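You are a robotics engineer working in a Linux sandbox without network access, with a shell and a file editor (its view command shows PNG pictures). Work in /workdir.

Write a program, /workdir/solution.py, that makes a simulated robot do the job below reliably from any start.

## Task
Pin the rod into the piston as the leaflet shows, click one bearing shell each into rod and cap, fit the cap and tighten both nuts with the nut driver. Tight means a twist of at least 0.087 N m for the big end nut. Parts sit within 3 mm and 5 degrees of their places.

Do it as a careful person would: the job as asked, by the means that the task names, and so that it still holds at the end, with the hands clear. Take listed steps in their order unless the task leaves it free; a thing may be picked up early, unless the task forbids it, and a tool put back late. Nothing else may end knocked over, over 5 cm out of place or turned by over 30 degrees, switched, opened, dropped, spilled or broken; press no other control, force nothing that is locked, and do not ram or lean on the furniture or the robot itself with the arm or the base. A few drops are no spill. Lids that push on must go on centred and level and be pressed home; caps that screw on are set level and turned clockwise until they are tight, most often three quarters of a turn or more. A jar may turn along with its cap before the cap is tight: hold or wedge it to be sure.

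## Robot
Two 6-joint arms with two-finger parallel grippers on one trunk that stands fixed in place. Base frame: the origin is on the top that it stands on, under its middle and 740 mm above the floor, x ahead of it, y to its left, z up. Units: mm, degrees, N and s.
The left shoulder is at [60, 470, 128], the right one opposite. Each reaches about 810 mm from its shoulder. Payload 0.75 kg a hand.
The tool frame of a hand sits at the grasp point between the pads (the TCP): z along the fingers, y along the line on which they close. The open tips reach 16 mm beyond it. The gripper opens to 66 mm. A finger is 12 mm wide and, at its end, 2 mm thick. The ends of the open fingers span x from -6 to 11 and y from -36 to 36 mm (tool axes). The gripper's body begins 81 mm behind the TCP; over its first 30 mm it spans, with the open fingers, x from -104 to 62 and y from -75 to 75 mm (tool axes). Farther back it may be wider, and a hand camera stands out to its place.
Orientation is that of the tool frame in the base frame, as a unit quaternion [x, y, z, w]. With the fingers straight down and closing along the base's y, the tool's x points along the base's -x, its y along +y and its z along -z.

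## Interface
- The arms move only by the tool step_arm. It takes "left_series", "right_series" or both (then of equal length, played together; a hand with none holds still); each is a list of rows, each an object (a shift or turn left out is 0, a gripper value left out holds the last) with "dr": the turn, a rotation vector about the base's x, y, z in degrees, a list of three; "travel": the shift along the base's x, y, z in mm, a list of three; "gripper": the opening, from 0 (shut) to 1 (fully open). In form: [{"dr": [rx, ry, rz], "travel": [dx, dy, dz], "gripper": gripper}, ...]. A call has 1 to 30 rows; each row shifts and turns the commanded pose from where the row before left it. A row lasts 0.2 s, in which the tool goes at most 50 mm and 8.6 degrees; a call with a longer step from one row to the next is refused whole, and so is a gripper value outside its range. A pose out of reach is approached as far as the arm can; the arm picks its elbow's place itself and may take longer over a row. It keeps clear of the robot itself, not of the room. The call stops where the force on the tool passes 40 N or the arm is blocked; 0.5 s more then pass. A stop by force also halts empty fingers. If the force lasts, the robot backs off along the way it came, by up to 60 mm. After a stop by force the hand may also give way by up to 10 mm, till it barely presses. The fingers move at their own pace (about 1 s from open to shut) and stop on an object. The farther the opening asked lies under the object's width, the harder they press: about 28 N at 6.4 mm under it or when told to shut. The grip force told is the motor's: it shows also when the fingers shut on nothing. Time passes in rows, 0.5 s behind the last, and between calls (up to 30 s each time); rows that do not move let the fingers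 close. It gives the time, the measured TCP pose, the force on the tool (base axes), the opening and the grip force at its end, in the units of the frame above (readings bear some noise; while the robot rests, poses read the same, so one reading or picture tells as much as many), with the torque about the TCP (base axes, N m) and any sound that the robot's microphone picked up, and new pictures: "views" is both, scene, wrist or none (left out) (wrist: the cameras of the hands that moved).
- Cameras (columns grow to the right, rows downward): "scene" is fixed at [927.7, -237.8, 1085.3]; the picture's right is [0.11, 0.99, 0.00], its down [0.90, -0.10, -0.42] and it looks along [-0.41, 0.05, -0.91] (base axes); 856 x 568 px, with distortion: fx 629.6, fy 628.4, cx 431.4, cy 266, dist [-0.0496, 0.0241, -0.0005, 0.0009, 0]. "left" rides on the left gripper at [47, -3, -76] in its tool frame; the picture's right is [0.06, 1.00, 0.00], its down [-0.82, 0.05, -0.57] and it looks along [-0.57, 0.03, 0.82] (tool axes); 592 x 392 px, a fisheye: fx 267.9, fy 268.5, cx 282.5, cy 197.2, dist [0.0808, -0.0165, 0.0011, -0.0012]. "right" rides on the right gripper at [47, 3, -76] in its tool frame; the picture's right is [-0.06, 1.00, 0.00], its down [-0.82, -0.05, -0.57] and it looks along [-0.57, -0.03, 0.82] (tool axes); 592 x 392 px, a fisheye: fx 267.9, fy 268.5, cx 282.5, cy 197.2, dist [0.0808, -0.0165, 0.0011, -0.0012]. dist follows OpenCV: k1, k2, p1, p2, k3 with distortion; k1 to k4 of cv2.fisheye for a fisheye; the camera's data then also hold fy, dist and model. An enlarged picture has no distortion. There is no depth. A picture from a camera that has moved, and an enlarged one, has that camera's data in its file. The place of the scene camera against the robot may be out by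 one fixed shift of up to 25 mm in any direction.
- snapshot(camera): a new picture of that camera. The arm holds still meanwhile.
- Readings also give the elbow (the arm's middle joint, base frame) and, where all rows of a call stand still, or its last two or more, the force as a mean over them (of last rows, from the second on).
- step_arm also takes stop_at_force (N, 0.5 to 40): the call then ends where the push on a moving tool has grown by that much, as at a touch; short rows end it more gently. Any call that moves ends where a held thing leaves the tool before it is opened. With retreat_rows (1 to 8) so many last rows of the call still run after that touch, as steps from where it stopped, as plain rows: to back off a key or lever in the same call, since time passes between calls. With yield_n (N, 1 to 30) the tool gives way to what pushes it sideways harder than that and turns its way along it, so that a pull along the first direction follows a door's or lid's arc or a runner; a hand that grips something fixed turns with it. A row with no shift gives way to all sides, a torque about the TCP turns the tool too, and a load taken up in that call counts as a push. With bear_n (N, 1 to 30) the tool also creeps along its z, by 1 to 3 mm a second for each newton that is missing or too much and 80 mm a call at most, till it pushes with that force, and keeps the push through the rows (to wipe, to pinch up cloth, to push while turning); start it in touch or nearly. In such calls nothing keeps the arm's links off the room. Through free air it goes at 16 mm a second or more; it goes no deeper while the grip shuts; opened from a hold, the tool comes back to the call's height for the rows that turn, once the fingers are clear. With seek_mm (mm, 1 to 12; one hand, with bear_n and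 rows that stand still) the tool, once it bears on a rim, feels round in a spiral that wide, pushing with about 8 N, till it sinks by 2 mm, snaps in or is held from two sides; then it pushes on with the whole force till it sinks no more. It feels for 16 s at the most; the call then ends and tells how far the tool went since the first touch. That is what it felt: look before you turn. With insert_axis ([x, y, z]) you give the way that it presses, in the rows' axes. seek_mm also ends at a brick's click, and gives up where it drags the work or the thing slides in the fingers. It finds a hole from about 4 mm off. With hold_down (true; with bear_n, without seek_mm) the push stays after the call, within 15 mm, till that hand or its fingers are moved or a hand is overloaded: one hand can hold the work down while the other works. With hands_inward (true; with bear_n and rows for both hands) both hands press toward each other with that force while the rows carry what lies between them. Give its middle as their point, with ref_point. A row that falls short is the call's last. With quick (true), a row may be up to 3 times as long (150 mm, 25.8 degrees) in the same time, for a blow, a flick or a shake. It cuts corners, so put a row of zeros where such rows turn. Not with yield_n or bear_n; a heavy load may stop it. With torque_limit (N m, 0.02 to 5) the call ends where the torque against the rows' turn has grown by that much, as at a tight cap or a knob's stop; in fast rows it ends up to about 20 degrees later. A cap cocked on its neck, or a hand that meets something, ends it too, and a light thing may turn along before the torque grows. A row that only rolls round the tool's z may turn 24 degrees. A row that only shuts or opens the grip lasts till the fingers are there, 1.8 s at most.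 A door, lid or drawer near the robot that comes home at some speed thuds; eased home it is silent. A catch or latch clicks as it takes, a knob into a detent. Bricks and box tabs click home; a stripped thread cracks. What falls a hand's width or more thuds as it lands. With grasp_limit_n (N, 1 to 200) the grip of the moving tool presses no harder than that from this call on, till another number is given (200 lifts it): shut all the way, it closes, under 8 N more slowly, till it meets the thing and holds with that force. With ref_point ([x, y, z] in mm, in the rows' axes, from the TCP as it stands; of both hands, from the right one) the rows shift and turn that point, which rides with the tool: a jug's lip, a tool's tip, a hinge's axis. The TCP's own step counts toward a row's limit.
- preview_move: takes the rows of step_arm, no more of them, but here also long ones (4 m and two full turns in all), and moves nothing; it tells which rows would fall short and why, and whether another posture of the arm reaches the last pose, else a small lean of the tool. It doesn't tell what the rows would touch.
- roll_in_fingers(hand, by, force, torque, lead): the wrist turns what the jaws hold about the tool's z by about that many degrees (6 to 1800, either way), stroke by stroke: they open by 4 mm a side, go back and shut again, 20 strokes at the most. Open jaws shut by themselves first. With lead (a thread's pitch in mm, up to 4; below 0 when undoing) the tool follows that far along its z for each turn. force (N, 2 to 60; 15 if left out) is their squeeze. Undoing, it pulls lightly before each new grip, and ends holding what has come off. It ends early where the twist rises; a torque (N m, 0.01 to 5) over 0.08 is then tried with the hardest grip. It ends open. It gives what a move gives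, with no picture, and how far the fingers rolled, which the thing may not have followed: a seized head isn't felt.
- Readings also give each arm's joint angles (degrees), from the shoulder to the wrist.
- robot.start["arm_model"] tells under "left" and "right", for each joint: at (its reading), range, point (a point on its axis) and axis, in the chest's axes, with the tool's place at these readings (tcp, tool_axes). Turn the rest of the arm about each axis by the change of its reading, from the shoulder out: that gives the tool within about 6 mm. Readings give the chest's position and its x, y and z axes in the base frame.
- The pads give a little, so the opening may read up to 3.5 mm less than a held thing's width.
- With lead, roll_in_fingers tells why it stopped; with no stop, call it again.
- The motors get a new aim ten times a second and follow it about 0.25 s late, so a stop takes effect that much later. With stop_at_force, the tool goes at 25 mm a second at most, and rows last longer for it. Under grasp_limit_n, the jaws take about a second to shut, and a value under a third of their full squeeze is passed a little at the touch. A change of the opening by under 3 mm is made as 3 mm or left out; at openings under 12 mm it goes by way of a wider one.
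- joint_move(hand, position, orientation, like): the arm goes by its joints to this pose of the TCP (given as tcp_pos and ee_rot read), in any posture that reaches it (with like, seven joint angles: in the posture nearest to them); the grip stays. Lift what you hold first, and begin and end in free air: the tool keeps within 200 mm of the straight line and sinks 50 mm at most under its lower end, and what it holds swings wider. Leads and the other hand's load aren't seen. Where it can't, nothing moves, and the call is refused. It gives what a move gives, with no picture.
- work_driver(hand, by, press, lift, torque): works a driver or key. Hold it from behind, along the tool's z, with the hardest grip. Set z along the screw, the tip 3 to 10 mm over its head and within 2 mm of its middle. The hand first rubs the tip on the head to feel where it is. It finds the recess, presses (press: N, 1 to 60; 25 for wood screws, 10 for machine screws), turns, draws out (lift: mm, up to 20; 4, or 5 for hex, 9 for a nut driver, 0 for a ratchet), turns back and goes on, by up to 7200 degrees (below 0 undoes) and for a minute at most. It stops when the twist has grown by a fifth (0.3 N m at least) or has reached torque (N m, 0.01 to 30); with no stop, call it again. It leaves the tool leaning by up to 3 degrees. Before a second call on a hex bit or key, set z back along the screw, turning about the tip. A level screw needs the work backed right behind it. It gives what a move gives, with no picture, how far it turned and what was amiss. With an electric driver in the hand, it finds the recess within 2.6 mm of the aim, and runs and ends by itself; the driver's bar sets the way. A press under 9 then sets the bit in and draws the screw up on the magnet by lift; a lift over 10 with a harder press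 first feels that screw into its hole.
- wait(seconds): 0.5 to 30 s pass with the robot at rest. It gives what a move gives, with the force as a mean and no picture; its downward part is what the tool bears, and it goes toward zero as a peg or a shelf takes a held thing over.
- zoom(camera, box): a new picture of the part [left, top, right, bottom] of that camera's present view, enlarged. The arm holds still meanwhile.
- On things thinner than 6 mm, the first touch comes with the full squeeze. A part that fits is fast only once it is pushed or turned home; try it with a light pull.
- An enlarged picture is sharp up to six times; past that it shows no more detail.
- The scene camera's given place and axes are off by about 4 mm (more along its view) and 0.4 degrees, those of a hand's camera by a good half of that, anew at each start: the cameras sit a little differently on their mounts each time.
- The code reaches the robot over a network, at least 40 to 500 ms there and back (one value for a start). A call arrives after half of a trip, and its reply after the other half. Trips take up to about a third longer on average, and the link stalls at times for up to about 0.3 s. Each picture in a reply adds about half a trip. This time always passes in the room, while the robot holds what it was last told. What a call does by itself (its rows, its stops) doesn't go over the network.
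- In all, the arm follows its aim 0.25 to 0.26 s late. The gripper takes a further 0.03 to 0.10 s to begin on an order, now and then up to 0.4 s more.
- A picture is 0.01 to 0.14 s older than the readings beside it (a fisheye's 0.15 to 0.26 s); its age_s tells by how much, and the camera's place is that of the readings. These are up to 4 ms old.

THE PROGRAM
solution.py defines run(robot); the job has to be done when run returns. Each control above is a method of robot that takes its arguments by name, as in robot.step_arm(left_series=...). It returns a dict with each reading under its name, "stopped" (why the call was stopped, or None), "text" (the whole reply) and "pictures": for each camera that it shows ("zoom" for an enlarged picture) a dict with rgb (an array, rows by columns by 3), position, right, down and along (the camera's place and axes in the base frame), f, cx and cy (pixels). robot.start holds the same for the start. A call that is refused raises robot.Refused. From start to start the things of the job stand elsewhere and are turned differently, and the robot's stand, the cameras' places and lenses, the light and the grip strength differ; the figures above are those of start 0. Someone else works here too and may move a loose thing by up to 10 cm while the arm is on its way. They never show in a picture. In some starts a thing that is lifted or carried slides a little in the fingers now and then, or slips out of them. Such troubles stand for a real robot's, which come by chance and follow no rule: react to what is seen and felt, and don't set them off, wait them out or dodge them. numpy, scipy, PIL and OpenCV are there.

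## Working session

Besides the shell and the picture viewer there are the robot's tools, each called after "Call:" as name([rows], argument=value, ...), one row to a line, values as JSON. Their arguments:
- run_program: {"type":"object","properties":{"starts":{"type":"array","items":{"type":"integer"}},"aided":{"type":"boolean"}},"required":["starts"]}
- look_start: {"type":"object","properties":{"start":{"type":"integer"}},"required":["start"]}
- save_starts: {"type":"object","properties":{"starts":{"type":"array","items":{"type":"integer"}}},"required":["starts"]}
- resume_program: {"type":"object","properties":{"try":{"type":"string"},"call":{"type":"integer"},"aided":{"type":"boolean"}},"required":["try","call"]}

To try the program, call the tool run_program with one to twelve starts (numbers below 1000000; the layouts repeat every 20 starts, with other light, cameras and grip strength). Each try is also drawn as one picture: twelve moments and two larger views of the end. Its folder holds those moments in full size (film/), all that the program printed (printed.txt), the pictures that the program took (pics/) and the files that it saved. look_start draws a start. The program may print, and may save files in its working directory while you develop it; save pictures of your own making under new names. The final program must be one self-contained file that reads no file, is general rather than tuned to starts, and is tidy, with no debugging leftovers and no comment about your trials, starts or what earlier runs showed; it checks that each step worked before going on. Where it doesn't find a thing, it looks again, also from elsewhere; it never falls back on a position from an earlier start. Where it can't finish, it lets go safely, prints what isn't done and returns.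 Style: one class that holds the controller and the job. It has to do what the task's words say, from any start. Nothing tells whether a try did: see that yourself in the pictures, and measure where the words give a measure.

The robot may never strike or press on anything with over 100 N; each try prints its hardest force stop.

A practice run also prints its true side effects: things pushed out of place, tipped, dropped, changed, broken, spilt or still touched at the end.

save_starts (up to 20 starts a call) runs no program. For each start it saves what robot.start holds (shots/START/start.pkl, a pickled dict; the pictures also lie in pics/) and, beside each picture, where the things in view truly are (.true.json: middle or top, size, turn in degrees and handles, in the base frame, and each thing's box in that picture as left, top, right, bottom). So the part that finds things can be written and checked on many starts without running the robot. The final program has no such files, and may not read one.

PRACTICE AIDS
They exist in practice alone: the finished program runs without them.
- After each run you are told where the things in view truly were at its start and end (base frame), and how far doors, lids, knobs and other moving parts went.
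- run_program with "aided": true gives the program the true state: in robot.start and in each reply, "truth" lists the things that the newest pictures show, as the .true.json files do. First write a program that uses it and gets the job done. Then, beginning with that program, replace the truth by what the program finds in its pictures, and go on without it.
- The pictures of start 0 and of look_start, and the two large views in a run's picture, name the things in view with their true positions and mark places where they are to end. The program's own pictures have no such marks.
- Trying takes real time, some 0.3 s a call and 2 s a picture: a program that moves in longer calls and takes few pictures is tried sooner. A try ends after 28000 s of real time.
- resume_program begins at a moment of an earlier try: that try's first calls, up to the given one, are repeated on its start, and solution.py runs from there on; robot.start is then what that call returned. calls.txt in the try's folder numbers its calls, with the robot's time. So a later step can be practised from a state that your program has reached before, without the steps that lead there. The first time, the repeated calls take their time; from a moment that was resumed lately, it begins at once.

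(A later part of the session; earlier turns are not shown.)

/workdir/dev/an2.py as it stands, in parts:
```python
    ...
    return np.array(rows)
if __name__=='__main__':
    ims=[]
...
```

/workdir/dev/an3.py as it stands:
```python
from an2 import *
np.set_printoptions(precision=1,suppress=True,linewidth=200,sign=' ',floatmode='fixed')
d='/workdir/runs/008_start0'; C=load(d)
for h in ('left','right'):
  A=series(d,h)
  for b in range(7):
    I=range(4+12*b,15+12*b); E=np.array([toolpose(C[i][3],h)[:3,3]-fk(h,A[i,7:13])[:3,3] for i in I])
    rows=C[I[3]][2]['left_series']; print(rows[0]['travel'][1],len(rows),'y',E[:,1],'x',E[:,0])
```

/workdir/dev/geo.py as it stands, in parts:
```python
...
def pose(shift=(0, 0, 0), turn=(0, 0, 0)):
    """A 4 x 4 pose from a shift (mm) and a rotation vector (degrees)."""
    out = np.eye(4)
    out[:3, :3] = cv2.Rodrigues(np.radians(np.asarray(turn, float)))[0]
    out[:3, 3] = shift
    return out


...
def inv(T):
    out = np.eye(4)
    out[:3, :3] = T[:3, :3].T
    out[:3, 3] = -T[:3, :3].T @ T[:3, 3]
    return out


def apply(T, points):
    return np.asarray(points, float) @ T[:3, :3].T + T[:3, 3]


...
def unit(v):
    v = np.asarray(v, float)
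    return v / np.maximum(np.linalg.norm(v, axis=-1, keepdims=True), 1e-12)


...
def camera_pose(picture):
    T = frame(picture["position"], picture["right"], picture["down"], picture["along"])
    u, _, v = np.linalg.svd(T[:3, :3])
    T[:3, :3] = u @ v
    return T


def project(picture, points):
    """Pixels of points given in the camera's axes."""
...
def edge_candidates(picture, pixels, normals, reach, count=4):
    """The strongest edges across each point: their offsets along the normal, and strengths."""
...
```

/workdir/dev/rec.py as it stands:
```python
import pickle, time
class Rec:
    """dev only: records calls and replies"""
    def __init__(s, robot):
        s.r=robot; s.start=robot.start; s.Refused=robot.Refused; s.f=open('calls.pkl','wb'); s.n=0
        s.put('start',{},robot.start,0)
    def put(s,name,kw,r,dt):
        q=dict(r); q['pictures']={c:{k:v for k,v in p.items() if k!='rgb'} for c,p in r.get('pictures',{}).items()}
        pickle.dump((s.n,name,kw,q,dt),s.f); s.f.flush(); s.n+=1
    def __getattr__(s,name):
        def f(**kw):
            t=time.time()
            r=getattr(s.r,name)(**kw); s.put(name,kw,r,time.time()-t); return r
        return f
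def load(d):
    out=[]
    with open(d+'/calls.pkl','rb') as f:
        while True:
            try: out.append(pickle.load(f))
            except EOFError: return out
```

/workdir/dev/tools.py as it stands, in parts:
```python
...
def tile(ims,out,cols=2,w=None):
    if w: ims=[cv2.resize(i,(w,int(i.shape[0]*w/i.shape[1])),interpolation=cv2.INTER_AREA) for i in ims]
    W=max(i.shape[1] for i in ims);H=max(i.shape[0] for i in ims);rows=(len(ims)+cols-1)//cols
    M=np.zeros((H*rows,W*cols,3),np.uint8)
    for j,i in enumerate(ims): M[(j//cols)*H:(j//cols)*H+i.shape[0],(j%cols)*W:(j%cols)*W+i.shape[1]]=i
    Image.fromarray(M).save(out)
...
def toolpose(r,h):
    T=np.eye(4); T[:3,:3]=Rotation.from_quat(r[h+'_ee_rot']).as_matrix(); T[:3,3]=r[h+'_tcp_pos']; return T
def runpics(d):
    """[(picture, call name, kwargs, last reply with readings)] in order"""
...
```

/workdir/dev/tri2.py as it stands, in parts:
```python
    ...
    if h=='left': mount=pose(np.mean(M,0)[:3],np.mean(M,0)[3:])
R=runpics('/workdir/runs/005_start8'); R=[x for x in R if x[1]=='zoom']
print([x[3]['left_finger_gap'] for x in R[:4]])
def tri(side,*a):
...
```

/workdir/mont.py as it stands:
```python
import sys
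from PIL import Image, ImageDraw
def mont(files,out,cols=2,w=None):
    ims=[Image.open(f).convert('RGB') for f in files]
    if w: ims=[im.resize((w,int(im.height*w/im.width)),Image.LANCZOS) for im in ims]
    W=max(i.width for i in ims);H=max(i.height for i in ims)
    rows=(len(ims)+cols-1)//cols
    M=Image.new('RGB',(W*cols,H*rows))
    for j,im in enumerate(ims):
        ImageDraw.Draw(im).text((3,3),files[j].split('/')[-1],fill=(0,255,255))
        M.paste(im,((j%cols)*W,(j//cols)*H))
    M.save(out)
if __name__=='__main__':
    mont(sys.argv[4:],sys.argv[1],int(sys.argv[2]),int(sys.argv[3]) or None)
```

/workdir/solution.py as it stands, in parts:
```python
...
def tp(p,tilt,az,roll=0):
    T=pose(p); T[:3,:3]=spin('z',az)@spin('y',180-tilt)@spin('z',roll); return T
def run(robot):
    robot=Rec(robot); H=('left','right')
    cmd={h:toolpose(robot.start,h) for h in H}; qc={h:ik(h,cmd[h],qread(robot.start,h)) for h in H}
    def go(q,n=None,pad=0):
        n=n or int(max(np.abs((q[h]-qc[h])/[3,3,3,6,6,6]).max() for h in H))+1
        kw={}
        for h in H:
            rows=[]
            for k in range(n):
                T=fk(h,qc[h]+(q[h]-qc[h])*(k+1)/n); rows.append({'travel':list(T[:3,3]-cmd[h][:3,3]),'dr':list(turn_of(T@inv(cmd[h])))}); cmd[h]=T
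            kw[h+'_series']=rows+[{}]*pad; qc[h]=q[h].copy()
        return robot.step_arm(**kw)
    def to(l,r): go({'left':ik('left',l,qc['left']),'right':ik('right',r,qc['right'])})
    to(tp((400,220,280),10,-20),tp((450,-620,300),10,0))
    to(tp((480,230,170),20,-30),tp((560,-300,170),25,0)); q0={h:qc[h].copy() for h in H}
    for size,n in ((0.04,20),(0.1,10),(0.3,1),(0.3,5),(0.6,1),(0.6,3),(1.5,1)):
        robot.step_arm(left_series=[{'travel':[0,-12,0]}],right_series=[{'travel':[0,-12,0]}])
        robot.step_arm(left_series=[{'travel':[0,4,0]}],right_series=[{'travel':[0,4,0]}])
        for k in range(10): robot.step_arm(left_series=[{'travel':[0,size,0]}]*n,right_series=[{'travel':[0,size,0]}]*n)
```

```bash
cd /workdir/dev; python an3.py
```

```text
0.04 20 y [ 0.3 -0.4 -1.1 -1.8 -2.5 -3.2 -4.0 -4.7 -5.4 -6.2 -6.8] x [-1.1 -0.7 -0.5 -0.4 -0.2 -0.2 -0.1 -0.1  0.0  0.0 -0.1]
0.1 10 y [-7.1 -7.5 -8.1 -8.7 -7.8 -8.2 -8.9 -8.2 -8.4 -8.5 -8.3] x [-1.1 -0.8 -1.2 -1.3 -0.6 -0.7 -0.7 -0.6 -0.6 -1.6 -1.1]
0.3 1 y [-7.9 -7.0 -7.2 -7.5 -7.7 -7.2 -7.5 -7.8 -8.0 -8.3 -7.8] x [-2.2 -1.5 -1.4 -1.4 -1.4 -1.4 -1.4 -1.4 -1.4 -1.4 -0.8]
0.3 5 y [-8.6 -8.1 -8.6 -7.9 -8.9 -8.5 -8.0 -8.9 -8.9 -9.2 -7.9] x [-1.2 -0.8 -0.5 -0.6 -0.5 -0.4 -0.9 -1.1 -0.7 -0.9  0.0]
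0.6 1 y [-8.9 -9.2 -8.4 -8.7 -8.7 -8.9 -8.2 -8.5 -8.3 -8.0 -8.5] x [-1.5 -1.4 -1.3 -1.3 -1.0 -0.8 -0.8 -0.7 -1.6 -1.3 -1.3]
0.6 3 y [-8.1 -8.7 -8.8 -8.6 -8.6 -8.2 -8.9 -8.6 -8.3 -8.5 -8.5] x [-1.2 -0.7 -0.4 -1.0 -0.8 -0.7 -0.2 -0.8 -0.3  0.4 -0.5]
1.5 1 y [-8.1 -9.1 -9.2 -8.9 -9.3 -8.8 -9.1 -8.0 -8.2 -8.4 -7.7] x [-0.2  0.2  0.7  1.1  0.5  0.9  0.1 -0.7 -0.2  0.0 -1.0]
0.04 20 y [-2.8 -3.5 -4.0 -4.7 -5.4 -6.1 -6.8 -7.6 -8.3 -9.0 -9.8] x [-1.5 -1.7 -1.8 -1.9 -2.0 -2.0 -2.0 -2.1 -2.1 -2.2 -2.2]
0.1 10 y [-9.3 -9.3 -9.0 -8.7 -8.8 -8.7 -8.7 -9.4 -9.0 -9.1 -9.6] x [-1.9 -2.2 -2.3 -2.3 -2.7 -2.4 -2.6 -2.5 -2.1 -2.0 -2.2]
0.3 1 y [-9.0 -9.1 -8.5 -8.8 -9.0 -8.6 -9.0 -9.2 -9.1 -9.1 -9.3] x [-2.2 -2.3 -2.6 -2.6 -2.5 -2.5 -2.3 -2.3 -2.5 -2.2 -2.1]
0.3 5 y [ -8.4  -9.2  -9.5  -9.9  -9.2  -9.5  -8.8 -10.2 -10.0 -10.0 -10.1] x [ 0.2 -0.8 -1.2 -2.0 -2.7 -2.1 -2.9 -2.7 -2.1 -1.9 -2.2]
0.6 1 y [ -9.0  -9.3  -9.1  -9.6  -9.9  -9.6  -9.2  -9.7 -10.2 -10.7 -11.1] x [-1.4 -1.5 -1.8 -1.8 -2.1 -2.2 -2.4 -2.4 -2.4 -2.3 -2.3]
0.6 3 y [ -9.8 -10.2 -10.3 -10.2 -10.8  -9.9 -10.4 -10.2  -9.1 -10.5  -9.2] x [-1.8 -2.1 -2.3 -2.8 -3.2 -2.5 -2.5 -2.9 -3.0 -2.9 -3.3]
1.5 1 y [ -8.2  -9.5 -10.3  -9.9 -10.2  -9.8 -10.1 -10.2 -10.6  -9.5  -9.8] x [-2.7 -2.8 -3.2 -3.1 -3.2 -2.6 -2.4 -2.3 -2.4 -3.1 -2.9]
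```

```bash
cd /workdir
python - <<'E'
s=open('solution.py').read()
s=s[:s.index("    to(tp((400,220,280)")]
s+='''    to(tp((440,200,300),15,-10),tp((450,-260,300),15,10))
    for g in (1,0.55,0.25,0):
        robot.step_arm(left_series=[{'gripper':g}]+[{}]*3,right_series=[{'gripper':g}]+[{}]*3)
        for h in H: robot.zoom(camera=h,box=[100,50,480,300] if g!=0.25 else [0,0,592,392])
'''
open('solution.py','w').write(s)
E
```

```text
(no output)
```

Call:
run_program(starts=[0,1,3,4,6,7,12,13,17,19])

```text
start 0: the program ran to its end; ended at 19 s after 13 calls; force stops 0; side effects: none; picture: runs/009_start0/film.png
truly, at the start (base frame, mm): forged piston rod middle [485.0, -130.0, 100.0], turned 90.0 degrees; wrist pin middle [615.0, -120.0, 35.0], turned 90.0 degrees; big end cap middle [485.0, 190.0, 34.0], turned 90.0 degrees; bearing shell middle [615.0, -240.0, 35.0], turned 90.0 degrees; bearing shell middle [515.0, -240.0, 35.0], turned 90.0 degrees; big end nut middle [395.0, 108.0, 20.0], turned 117.0 degrees; big end nut middle [457.0, 264.0, 20.0], turned -54.0 degrees; mailer leaflet middle [233.0, -860.0, 173.0], turned 90.0 degrees; piston leaflet middle [243.0, -34.0, 133.0], turned 90.0 degrees; stubby nut driver middle [575.0, 310.0, 64.0], turned 90.0 degrees; piston parts board middle [535.0, 30.0, 81.0], turned 90.0 degrees; slipper piston middle [555.0, 30.0, 41.0], turned 90.0 degrees; cylinder head leaflet middle [27.0, -860.0, 173.0], turned 90.0 degrees
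truly, at the end (base frame, mm): forged piston rod middle [485.0, -130.0, 100.0], turned 90.0 degrees; wrist pin middle [615.0, -120.0, 35.0], turned 90.0 degrees; big end cap middle [485.0, 190.0, 34.0], turned 90.0 degrees; bearing shell middle [615.0, -240.0, 35.0], turned 90.0 degrees; bearing shell middle [515.0, -240.0, 35.0], turned 90.0 degrees; big end nut middle [395.0, 108.0, 20.0], turned 117.0 degrees; big end nut middle [457.0, 264.0, 20.0], turned -54.0 degrees; stubby nut driver middle [575.0, 310.0, 64.0], turned 90.0 degrees; slipper piston middle [555.0, 30.0, 41.0], turned 90.0 degrees; piston parts board middle [535.0, 30.0, 81.0], turned 90.0 degrees; piston leaflet middle [243.0, -34.0, 133.0], turned 90.0 degrees

start 1: the program ran to its end; ended at 15 s after 13 calls; force stops 0; side effects: none; picture: runs/009_start1/film.png
truly, at the start (base frame, mm): forged piston rod middle [485.0, -130.0, 100.0], turned 90.0 degrees; wrist pin middle [615.0, -120.0, 35.0], turned 90.0 degrees; big end cap middle [485.0, 190.0, 34.0], turned 90.0 degrees; bearing shell middle [615.0, -240.0, 35.0], turned 90.0 degrees; bearing shell middle [515.0, -240.0, 35.0], turned 90.0 degrees; big end nut middle [421.0, 72.0, 20.0], turned -57.0 degrees; big end nut middle [457.0, 124.0, 20.0], turned -70.0 degrees; piston leaflet middle [256.0, 148.0, 133.0], turned 87.0 degrees; mailer leaflet middle [234.0, -860.0, 173.0], turned 90.0 degrees; piston parts board middle [535.0, 30.0, 81.0], turned 90.0 degrees; slipper piston middle [555.0, 30.0, 41.0], turned 90.0 degrees; stubby nut driver middle [575.0, 310.0, 64.0], turned 90.0 degrees; cylinder head leaflet middle [28.0, -860.0, 173.0], turned 90.0 degrees
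truly, at the end (base frame, mm): forged piston rod middle [485.0, -130.0, 100.0], turned 90.0 degrees; wrist pin middle [615.0, -120.0, 35.0], turned 90.0 degrees; big end cap middle [485.0, 190.0, 34.0], turned 90.0 degrees; bearing shell middle [615.0, -240.0, 35.0], turned 90.0 degrees; bearing shell middle [515.0, -240.0, 35.0], turned 90.0 degrees; big end nut middle [421.0, 72.0, 20.0], turned -57.0 degrees; big end nut middle [457.0, 124.0, 20.0], turned -70.0 degrees; stubby nut driver middle [575.0, 310.0, 64.0], turned 90.0 degrees; piston leaflet middle [256.0, 148.0, 133.0], turned 87.0 degrees; slipper piston middle [555.0, 30.0, 41.0], turned 90.0 degrees; piston parts board middle [535.0, 30.0, 81.0], turned 90.0 degrees

start 3: the program ran to its end; ended at 19 s after 13 calls; force stops 0; side effects: none; picture: runs/009_start3/film.png
truly, at the start (base frame, mm): forged piston rod middle [485.0, -130.0, 100.0], turned 90.0 degrees; wrist pin middle [615.0, -120.0, 35.0], turned 90.0 degrees; big end cap middle [485.0, 190.0, 34.0], turned 90.0 degrees; bearing shell middle [615.0, -240.0, 35.0], turned 90.0 degrees; bearing shell middle [515.0, -240.0, 35.0], turned 90.0 degrees; big end nut middle [391.0, 171.0, 20.0], turned 81.0 degrees; big end nut middle [421.0, 230.0, 20.0], turned -148.0 degrees; mailer leaflet middle [234.0, -860.0, 173.0], turned 90.0 degrees; piston leaflet middle [223.0, -9.0, 133.0], turned 77.0 degrees; cylinder head leaflet middle [28.0, -860.0, 173.0], turned 90.0 degrees; stubby nut driver middle [575.0, 310.0, 64.0], turned 90.0 degrees; slipper piston middle [555.0, 30.0, 41.0], turned 90.0 degrees; piston parts board middle [535.0, 30.0, 81.0], turned 90.0 degrees
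truly, at the end (base frame, mm): forged piston rod middle [485.0, -130.0, 100.0], turned 90.0 degrees; wrist pin middle [615.0, -120.0, 35.0], turned 90.0 degrees; big end cap middle [485.0, 190.0, 34.0], turned 90.0 degrees; bearing shell middle [615.0, -240.0, 35.0], turned 90.0 degrees; bearing shell middle [515.0, -240.0, 35.0], turned 90.0 degrees; big end nut middle [391.0, 171.0, 20.0], turned 81.0 degrees; big end nut middle [421.0, 230.0, 20.0], turned -148.0 degrees; stubby nut driver middle [575.0, 310.0, 64.0], turned 90.0 degrees; slipper piston middle [555.0, 30.0, 41.0], turned 90.0 degrees; piston parts board middle [535.0, 30.0, 81.0], turned 90.0 degrees; piston leaflet middle [223.0, -9.0, 133.0], turned 77.0 degrees

start 4: the program ran to its end; ended at 16 s after 13 calls; force stops 0; side effects: none; picture: runs/009_start4/film.png
truly, at the start (base frame, mm): forged piston rod middle [485.0, -130.0, 100.0], turned 90.0 degrees; wrist pin middle [615.0, -120.0, 35.0], turned 90.0 degrees; big end cap middle [485.0, 190.0, 34.0], turned 90.0 degrees; bearing shell middle [615.0, -240.0, 35.0], turned 90.0 degrees; bearing shell middle [515.0, -240.0, 35.0], turned 90.0 degrees; big end nut middle [423.0, 219.0, 20.0], turned -119.0 degrees; big end nut middle [568.0, 191.0, 20.0], turned -89.0 degrees; mailer leaflet middle [233.0, -860.0, 173.0], turned 90.0 degrees; piston leaflet middle [206.0, 124.0, 133.0], turned 101.0 degrees; stubby nut driver middle [575.0, 310.0, 64.0], turned 90.0 degrees; piston parts board middle [535.0, 30.0, 81.0], turned 90.0 degrees; slipper piston middle [555.0, 30.0, 41.0], turned 90.0 degrees
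truly, at the end (base frame, mm): forged piston rod middle [485.0, -130.0, 100.0], turned 90.0 degrees; wrist pin middle [615.0, -120.0, 35.0], turned 90.0 degrees; big end cap middle [485.0, 190.0, 34.0], turned 90.0 degrees; bearing shell middle [615.0, -240.0, 35.0], turned 90.0 degrees; bearing shell middle [515.0, -240.0, 35.0], turned 90.0 degrees; big end nut middle [423.0, 219.0, 20.0], turned -119.0 degrees; big end nut middle [568.0, 191.0, 20.0], turned -89.0 degrees; stubby nut driver middle [575.0, 310.0, 64.0], turned 90.0 degrees; piston leaflet middle [206.0, 124.0, 133.0], turned 101.0 degrees; slipper piston middle [555.0, 30.0, 41.0], turned 90.0 degrees; piston parts board middle [535.0, 30.0, 81.0], turned 90.0 degrees

start 6: the program ran to its end; ended at 13 s after 13 calls; force stops 0; side effects: none; picture: runs/009_start6/film.png
truly, at the start (base frame, mm): forged piston rod middle [485.0, -130.0, 100.0], turned 90.0 degrees; wrist pin middle [615.0, -120.0, 35.0], turned 90.0 degrees; big end cap middle [485.0, 190.0, 34.0], turned 90.0 degrees; bearing shell middle [615.0, -240.0, 35.0], turned 90.0 degrees; bearing shell middle [515.0, -240.0, 35.0], turned 90.0 degrees; big end nut middle [523.0, 273.0, 20.0], turned 137.0 degrees; big end nut middle [420.0, -43.0, 20.0], turned 40.0 degrees; piston leaflet middle [231.0, -62.0, 133.0], turned 95.0 degrees; piston parts board middle [535.0, 30.0, 81.0], turned 90.0 degrees; slipper piston middle [555.0, 30.0, 41.0], turned 90.0 degrees; stubby nut driver middle [575.0, 310.0, 64.0], turned 90.0 degrees
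truly, at the end (base frame, mm): forged piston rod middle [485.0, -130.0, 100.0], turned 90.0 degrees; wrist pin middle [615.0, -120.0, 35.0], turned 90.0 degrees; big end cap middle [485.0, 190.0, 34.0], turned 90.0 degrees; bearing shell middle [615.0, -240.0, 35.0], turned 90.0 degrees; bearing shell middle [515.0, -240.0, 35.0], turned 90.0 degrees; big end nut middle [523.0, 273.0, 20.0], turned 137.0 degrees; big end nut middle [420.0, -43.0, 20.0], turned 40.0 degrees; stubby nut driver middle [575.0, 310.0, 64.0], turned 90.0 degrees; slipper piston middle [555.0, 30.0, 41.0], turned 90.0 degrees; piston parts board middle [535.0, 30.0, 81.0], turned 90.0 degrees; piston leaflet middle [231.0, -62.0, 133.0], turned 95.0 degrees

start 7: the program ran to its end; ended at 16 s after 13 calls; force stops 0; side effects: none; picture: runs/009_start7/film.png
truly, at the start (base frame, mm): forged piston rod middle [485.0, -130.0, 100.0], turned 90.0 degrees; wrist pin middle [615.0, -120.0, 35.0], turned 90.0 degrees; big end cap middle [485.0, 190.0, 34.0], turned 90.0 degrees; bearing shell middle [615.0, -240.0, 35.0], turned 90.0 degrees; bearing shell middle [515.0, -240.0, 35.0], turned 90.0 degrees; big end nut middle [523.0, -93.0, 20.0], turned 108.0 degrees; big end nut middle [419.0, 111.0, 20.0], turned 164.0 degrees; piston leaflet middle [245.0, 112.0, 133.0], turned 92.0 degrees; mailer leaflet middle [233.0, -860.0, 173.0], turned 90.0 degrees; piston parts board middle [535.0, 30.0, 81.0], turned 90.0 degrees; slipper piston middle [555.0, 30.0, 41.0], turned 90.0 degrees; cylinder head leaflet middle [27.0, -860.0, 173.0], turned 90.0 degrees; stubby nut driver middle [575.0, 310.0, 64.0], turned 90.0 degrees
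truly, at the end (base frame, mm): forged piston rod middle [485.0, -130.0, 100.0], turned 90.0 degrees; wrist pin middle [615.0, -120.0, 35.0], turned 90.0 degrees; big end cap middle [485.0, 190.0, 34.0], turned 90.0 degrees; bearing shell middle [615.0, -240.0, 35.0], turned 90.0 degrees; bearing shell middle [515.0, -240.0, 35.0], turned 90.0 degrees; big end nut middle [523.0, -93.0, 20.0], turned 108.0 degrees; big end nut middle [419.0, 111.0, 20.0], turned 164.0 degrees; stubby nut driver middle [575.0, 310.0, 64.0], turned 90.0 degrees; piston leaflet middle [245.0, 112.0, 133.0], turned 92.0 degrees; slipper piston middle [555.0, 30.0, 41.0], turned 90.0 degrees; piston parts board middle [535.0, 30.0, 81.0], turned 90.0 degrees

start 12: the program ran to its end; ended at 10 s after 13 calls; force stops 0; side effects: none; picture: runs/009_start12/film.png
truly, at the start (base frame, mm): forged piston rod middle [485.0, -130.0, 100.0], turned 90.0 degrees; wrist pin middle [615.0, -120.0, 35.0], turned 90.0 degrees; big end cap middle [485.0, 190.0, 34.0], turned 90.0 degrees; bearing shell middle [615.0, -240.0, 35.0], turned 90.0 degrees; bearing shell middle [515.0, -240.0, 35.0], turned 90.0 degrees; big end nut middle [472.0, 110.0, 20.0], turned -58.0 degrees; big end nut middle [432.0, -44.0, 20.0], turned -137.0 degrees; piston leaflet middle [219.0, 8.0, 133.0], turned 92.0 degrees; piston parts board middle [535.0, 30.0, 81.0], turned 90.0 degrees; slipper piston middle [555.0, 30.0, 41.0], turned 90.0 degrees; stubby nut driver middle [575.0, 310.0, 64.0], turned 90.0 degrees
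truly, at the end (base frame, mm): forged piston rod middle [485.0, -130.0, 100.0], turned 90.0 degrees; wrist pin middle [615.0, -120.0, 35.0], turned 90.0 degrees; big end cap middle [485.0, 190.0, 34.0], turned 90.0 degrees; bearing shell middle [615.0, -240.0, 35.0], turned 90.0 degrees; bearing shell middle [515.0, -240.0, 35.0], turned 90.0 degrees; big end nut middle [472.0, 110.0, 20.0], turned -58.0 degrees; big end nut middle [432.0, -44.0, 20.0], turned -137.0 degrees; stubby nut driver middle [575.0, 310.0, 64.0], turned 90.0 degrees; slipper piston middle [555.0, 30.0, 41.0], turned 90.0 degrees; piston parts board middle [535.0, 30.0, 81.0], turned 90.0 degrees; piston leaflet middle [219.0, 8.0, 133.0], turned 92.0 degrees

start 13: the program ran to its end; ended at 11 s after 13 calls; force stops 0; side effects: none; picture: runs/009_start13/film.png
truly, at the start (base frame, mm): forged piston rod middle [485.0, -130.0, 100.0], turned 90.0 degrees; wrist pin middle [615.0, -120.0, 35.0], turned 90.0 degrees; big end cap middle [485.0, 190.0, 34.0], turned 90.0 degrees; bearing shell middle [615.0, -240.0, 35.0], turned 90.0 degrees; bearing shell middle [515.0, -240.0, 35.0], turned 90.0 degrees; big end nut middle [393.0, 117.0, 20.0], turned -2.0 degrees; big end nut middle [454.0, 106.0, 20.0], turned -135.0 degrees; piston leaflet middle [217.0, 35.0, 133.0], turned 89.0 degrees; piston parts board middle [535.0, 30.0, 81.0], turned 90.0 degrees; slipper piston middle [555.0, 30.0, 41.0], turned 90.0 degrees; stubby nut driver middle [575.0, 310.0, 64.0], turned 90.0 degrees
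truly, at the end (base frame, mm): forged piston rod middle [485.0, -130.0, 100.0], turned 90.0 degrees; wrist pin middle [615.0, -120.0, 35.0], turned 90.0 degrees; big end cap middle [485.0, 190.0, 34.0], turned 90.0 degrees; bearing shell middle [615.0, -240.0, 35.0], turned 90.0 degrees; bearing shell middle [515.0, -240.0, 35.0], turned 90.0 degrees; big end nut middle [393.0, 117.0, 20.0], turned -2.0 degrees; big end nut middle [454.0, 106.0, 20.0], turned -135.0 degrees; stubby nut driver middle [575.0, 310.0, 64.0], turned 90.0 degrees; slipper piston middle [555.0, 30.0, 41.0], turned 90.0 degrees; piston leaflet middle [217.0, 35.0, 133.0], turned 89.0 degrees; piston parts board middle [535.0, 30.0, 81.0], turned 90.0 degrees

start 17: the program ran to its end; ended at 16 s after 13 calls; force stops 0; side effects: none; picture: runs/009_start17/film.png
truly, at the start (base frame, mm): forged piston rod middle [485.0, -130.0, 100.0], turned 90.0 degrees; wrist pin middle [615.0, -120.0, 35.0], turned 90.0 degrees; big end cap middle [485.0, 190.0, 34.0], turned 90.0 degrees; bearing shell middle [615.0, -240.0, 35.0], turned 90.0 degrees; bearing shell middle [515.0, -240.0, 35.0], turned 90.0 degrees; big end nut middle [424.0, -21.0, 20.0], turned 90.0 degrees; big end nut middle [504.0, 275.0, 20.0], turned 11.0 degrees; mailer leaflet middle [234.0, -860.0, 173.0], turned 90.0 degrees; piston leaflet middle [227.0, 94.0, 133.0], turned 100.0 degrees; piston parts board middle [535.0, 30.0, 81.0], turned 90.0 degrees; slipper piston middle [555.0, 30.0, 41.0], turned 90.0 degrees; stubby nut driver middle [575.0, 310.0, 64.0], turned 90.0 degrees
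truly, at the end (base frame, mm): forged piston rod middle [485.0, -130.0, 100.0], turned 90.0 degrees; wrist pin middle [615.0, -120.0, 35.0], turned 90.0 degrees; big end cap middle [485.0, 190.0, 34.0], turned 90.0 degrees; bearing shell middle [615.0, -240.0, 35.0], turned 90.0 degrees; bearing shell middle [515.0, -240.0, 35.0], turned 90.0 degrees; big end nut middle [424.0, -21.0, 20.0], turned 90.0 degrees; big end nut middle [504.0, 275.0, 20.0], turned 11.0 degrees; stubby nut driver middle [575.0, 310.0, 64.0], turned 90.0 degrees; piston leaflet middle [227.0, 94.0, 133.0], turned 100.0 degrees; slipper piston middle [555.0, 30.0, 41.0], turned 90.0 degrees; piston parts board middle [535.0, 30.0, 81.0], turned 90.0 degrees

start 19: the program ran to its end; ended at 18 s after 13 calls; force stops 0; side effects: none; picture: runs/009_start19/film.png
truly, at the start (base frame, mm): forged piston rod middle [485.0, -130.0, 100.0], turned 90.0 degrees; wrist pin middle [615.0, -120.0, 35.0], turned 90.0 degrees; big end cap middle [485.0, 190.0, 34.0], turned 90.0 degrees; bearing shell middle [615.0, -240.0, 35.0], turned 90.0 degrees; bearing shell middle [515.0, -240.0, 35.0], turned 90.0 degrees; big end nut middle [570.0, 201.0, 20.0], turned -60.0 degrees; big end nut middle [431.0, -27.0, 20.0], turned -30.0 degrees; mailer leaflet middle [233.0, -860.0, 173.0], turned 90.0 degrees; piston leaflet middle [228.0, 9.0, 133.0], turned 98.0 degrees; piston parts board middle [535.0, 30.0, 81.0], turned 90.0 degrees; cylinder head leaflet middle [27.0, -860.0, 173.0], turned 90.0 degrees; slipper piston middle [555.0, 30.0, 41.0], turned 90.0 degrees; stubby nut driver middle [575.0, 310.0, 64.0], turned 90.0 degrees
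truly, at the end (base frame, mm): forged piston rod middle [485.0, -130.0, 100.0], turned 90.0 degrees; wrist pin middle [615.0, -120.0, 35.0], turned 90.0 degrees; big end cap middle [485.0, 190.0, 34.0], turned 90.0 degrees; bearing shell middle [615.0, -240.0, 35.0], turned 90.0 degrees; bearing shell middle [515.0, -240.0, 35.0], turned 90.0 degrees; big end nut middle [570.0, 201.0, 20.0], turned -60.0 degrees; big end nut middle [431.0, -27.0, 20.0], turned -30.0 degrees; stubby nut driver middle [575.0, 310.0, 64.0], turned 90.0 degrees; slipper piston middle [555.0, 30.0, 41.0], turned 90.0 degrees; piston parts board middle [535.0, 30.0, 81.0], turned 90.0 degrees; piston leaflet middle [228.0, 9.0, 133.0], turned 98.0 degrees
```

```bash
cd /workdir; python mont.py pics/m.png 4 440 runs/009_start{0,7}/pics/*zoom.png
```

```text
(no output)
```

View /workdir/pics/m.png

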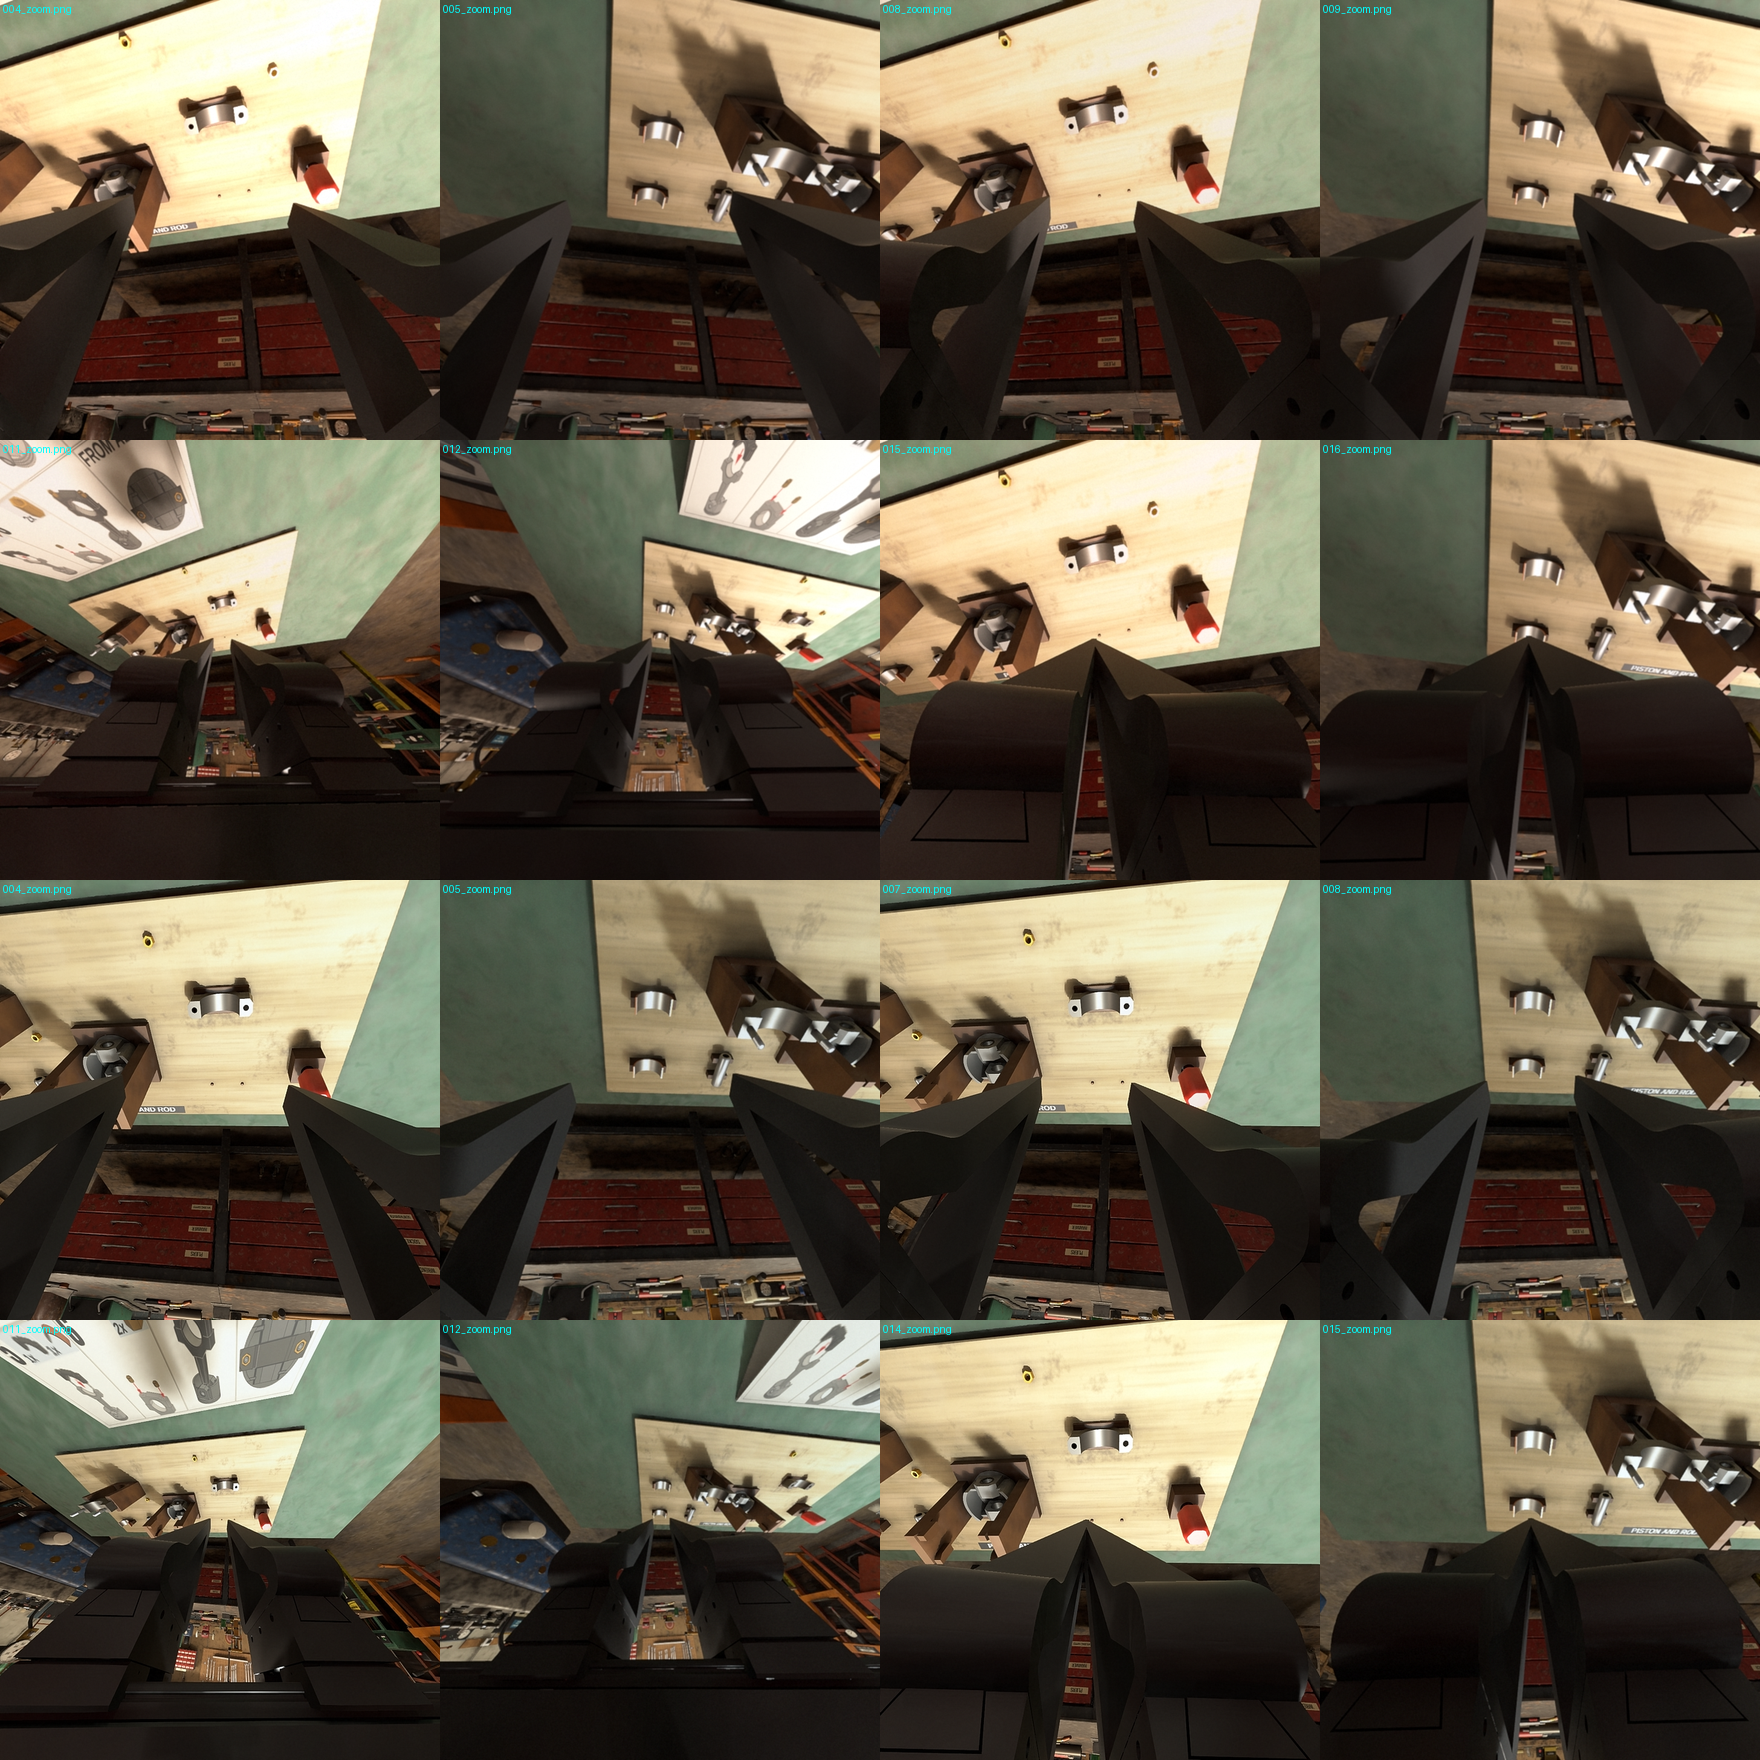

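```bash
cd /workdir/dev; cat > fing.py <<'E'
from tools import *
from scipy.optimize import least_squares
import scipy.sparse as sp
np.set_printoptions(precision=2,suppress=True,linewidth=200)
V=[]
for d in sorted(glob.glob('/workdir/runs/009_start*'))+['/workdir/runs/005_start8','/workdir/runs/005_start14']:
    for p,name,kw,r in runpics(d):
        if name=='zoom' and kw['camera']!='scene' and p['f']>200:
            h=kw['camera']; V.append(Record(p=p,key=(d[-7:],h),gap=r[h+'_finger_gap'],mount=inv(toolpose(r,h))@camera_pose(p)))
keys=sorted({v.key for v in V}); print(len(V),len(keys))
P0=dict(A=(11,0,16),B=(1,0,16),C=(-26,2,-45),D=(11,1.5,16),E=(19,17,-25),H=(6,.5,-4),I=(-19,2,-45),J=(12,1,-25),K=(19,1,-25))
LINES=[('A','B',0,1),('B','C',0,.8),('D','E',0,.9),('H','I',0.02,.8),('H','J',0.02,.9),('A','K',0.1,.9)]
names=list(P0); free=[(n,a) for n in names for a in range(3) if not(a==2 and n in 'CEIJK')]
def pts(P,gap):
    out=[];tan=[];tag=[]
    for s in (-1,1):
        for k,(a,b,u0,u1) in enumerate(LINES):
            a,b=np.array(P[a]),np.array(P[b]); u=np.linspace(u0+.06,u1-.06,8 if k==0 else 20)[:,None]
            out.append((a+(b-a)*u+[0,gap/2,0])*[1,s,1]); tan.append(np.tile(unit(b-a)*[1,s,1],(len(u),1))); tag+=[k]*len(u)
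    return np.concatenate(out),np.concatenate(tan),np.array(tag)
def unpack(x):
    P={n:list(P0[n]) for n in names}
    for (n,a),v in zip(free,x): P[n][a]+=v
    return P,{k:x[len(free)+6*i:len(free)+6*i+6] for i,k in enumerate(keys)}
def pix(v,P,c):
    p,t,tag=pts(P,v.gap); L=inv(v.mount@pose(c[:3],c[3:])); a=project(v.p,apply(L,p)); b=unit(project(v.p,apply(L,p+.05*t))-a); return a,np.c_[-b[:,1],b[:,0]],tag
if __name__=='__main__':
    x=np.zeros(len(free)+6*len(keys))
    # coarse: per camera shift search
    P,C=unpack(x)
    G=np.array(np.meshgrid(*[np.arange(-5,5.1,.5)]*3)).reshape(3,-1).T
    for i,k in enumerate(keys):
        sc=0
        for v in V:
            if v.key!=k or v.gap<20: continue
            a,n,tag=pix(v,P,np.zeros(6)); J=np.stack([((pix(v,P,np.eye(6)[j]*.1)[0]-a)*n).sum(1)/.1 for j in range(3)],1)
            ok=(tag<4)&(a>5).all(1)&(a<586).all(1); o,st=edge_candidates(v.p,a[ok],n[ok],40,6)
            r=(G@J[ok].T)[:,:,None]-o[None]; sc=sc+(np.minimum(st/4,1)[None]*np.exp(-r**2/18)).max(2).sum(1)
        x[len(free)+6*i:][:3]=G[sc.argmax()]
    for reach,sig in ((10,4),(8,2.5),(5,1.5),(4,1),(3,.7),(3,.5)):
        P,C=unpack(x); Js=[];ys=[];ws=[];tags=[]
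        for v in V:
            a,n,tag=pix(v,P,C[v.key]); ok=(a>5).all(1)&(a<586).all(1)
            if v.gap<20: ok&=np.isin(tag,[2])&(np.tile(np.r_[np.zeros(8),np.tile(np.linspace(0,1,20),5)],2)<.6)
            J=np.zeros((len(a),len(x)))
            for j,(nm,ax) in enumerate(free):
                Q={k:list(p) for k,p in P.items()}; Q[nm][ax]+=.02; J[:,j]=((pix(v,Q,C[v.key])[0]-a)*n).sum(1)/.02
            for j in range(6): J[:,len(free)+6*keys.index(v.key)+j]=((pix(v,P,C[v.key]+np.eye(6)[j]*.02)[0]-a)*n).sum(1)/.02
            o,st=edge_candidates(v.p,a[ok],n[ok],reach); s=np.minimum(st/3,1)**2*np.sqrt(st/(st.max(1,keepdims=True)+1e-6))/(1+(o/sig)**2)**2; b=s.argmax(1); I=np.arange(len(b))
            Js.append(J[ok]); ys.append(o[I,b]); ws.append(s[I,b]); tags.append(tag[ok])
        J,y,w,tags=map(np.concatenate,(Js,ys,ws,tags))
        pw=np.r_[np.full(len(free),1/9),np.tile(1/np.array([1.5,1.5,1.5,.15,.15,.15])**2,len(keys))]
        H=J.T@(J*w[:,None])/2+np.diag(pw); x+=np.linalg.solve(H,J.T@(w*y)/2-pw*x)
        print(reach,[round(float(((np.abs(y)<1)&(w>.1))[tags==k].mean()),2) for k in range(6)])
    P,C=unpack(x); sd=np.sqrt(np.diag(np.linalg.inv(H)))
    for n in names: print(n,np.array(P[n]),np.array([s for (m,a),s in zip(free,sd) if m==n]))
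    A=np.array(list(C.values())); print(A.mean(0),A.std(0)); print(np.c_[A[0::2],A[1::2]])
    pickle.dump((P,C),open('fing.pkl','wb'))
    ims=[]
    for v in V[:2]+V[8:10]+V[-8:-6]:
        im=(255*(v.p['rgb']/255.)**.6).astype(np.uint8)
        for u in pix(v,P,C[v.key])[0]: cv2.circle(im,(int(u[0]*16),int(u[1]*16)),16,(0,255,0),-1,cv2.LINE_AA,4)
        ims.append(im)
    tile(ims,'/workdir/pics/m.png',3)
E
time python fing.py
```

```text
68 22
10 [0.37, 0.24, 0.42, 0.14, 0.3, 0.36]
8 [0.79, 0.28, 0.77, 0.16, 0.57, 0.64]
5 [0.83, 0.3, 0.8, 0.17, 0.83, 0.9]
4 [0.83, 0.28, 0.8, 0.19, 0.89, 0.92]
3 [0.82, 0.26, 0.79, 0.18, 0.89, 0.93]
3 [0.72, 0.18, 0.64, 0.13, 0.79, 0.85]
A [ 8.43  0.03 16.47] [0.35 0.11 0.51]
B [ 0.33 -0.03 16.61] [0.41 0.11 0.52]
C [-28.42   2.74 -45.  ] [0.99 0.34]
D [ 9.48 -0.26 14.84] [0.59 1.36 2.65]
E [ 16.88  19.45 -25.  ] [0.36 0.6 ]
H [ 2.59  2.1  -3.81] [0.35 0.1  0.42]
I [-19.56   1.19 -45.  ] [0.7 0.2]
J [  6.65   4.36 -25.  ] [0.34 0.16]
K [ 16.2    4.71 -25.  ] [0.33 0.19]
[-0.33 -0.18 -0.15  0.    0.   -0.02] [1.37 1.63 2.26 0.04 0.05 0.13]
[[-1.42 -0.16 -1.13  0.    0.07  0.15 -0.63 -0.34  0.92 -0.02  0.04 -0.11]
 [-1.78  2.03 -2.45 -0.08  0.05 -0.14 -1.46 -3.13  3.11  0.   -0.03  0.06]
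 [-0.13  0.4  -1.75  0.01 -0.04 -0.09  1.25 -0.23 -0.38  0.02  0.01  0.11]
 [ 4.5   0.88  0.53  0.07  0.1  -0.29 -0.36  0.29 -0.5  -0.03 -0.03  0.23]
 [-0.81 -3.31 -2.84  0.04 -0.    0.02  0.32 -2.32 -4.24  0.03  0.06 -0.2 ]
 [ 1.01 -1.15  1.06  0.05 -0.07 -0.01 -1.55 -0.7  -1.45 -0.02  0.04 -0.06]
 [-1.68  2.01  3.52  0.08  0.01 -0.01  0.63 -2.18  2.66  0.01  0.06 -0.19]
 [-1.29 -1.52  1.69  0.07 -0.06  0.06 -0.69  0.37 -3.84 -0.   -0.04 -0.01]
 [-0.36 -1.89 -2.38 -0.02 -0.08  0.14  0.06  2.18 -0.14 -0.08  0.03 -0.07]
 [ 0.19  1.65  0.54  0.01  0.01 -0.09 -0.9   0.35  2.07  0.02 -0.03  0.12]
 [-1.87  1.4  -1.73 -0.03  0.   -0.05 -0.34  1.36  3.38 -0.04 -0.01 -0.12]]
real	0m11.416s
user	0m15.697s
sys	0m0.874s
```

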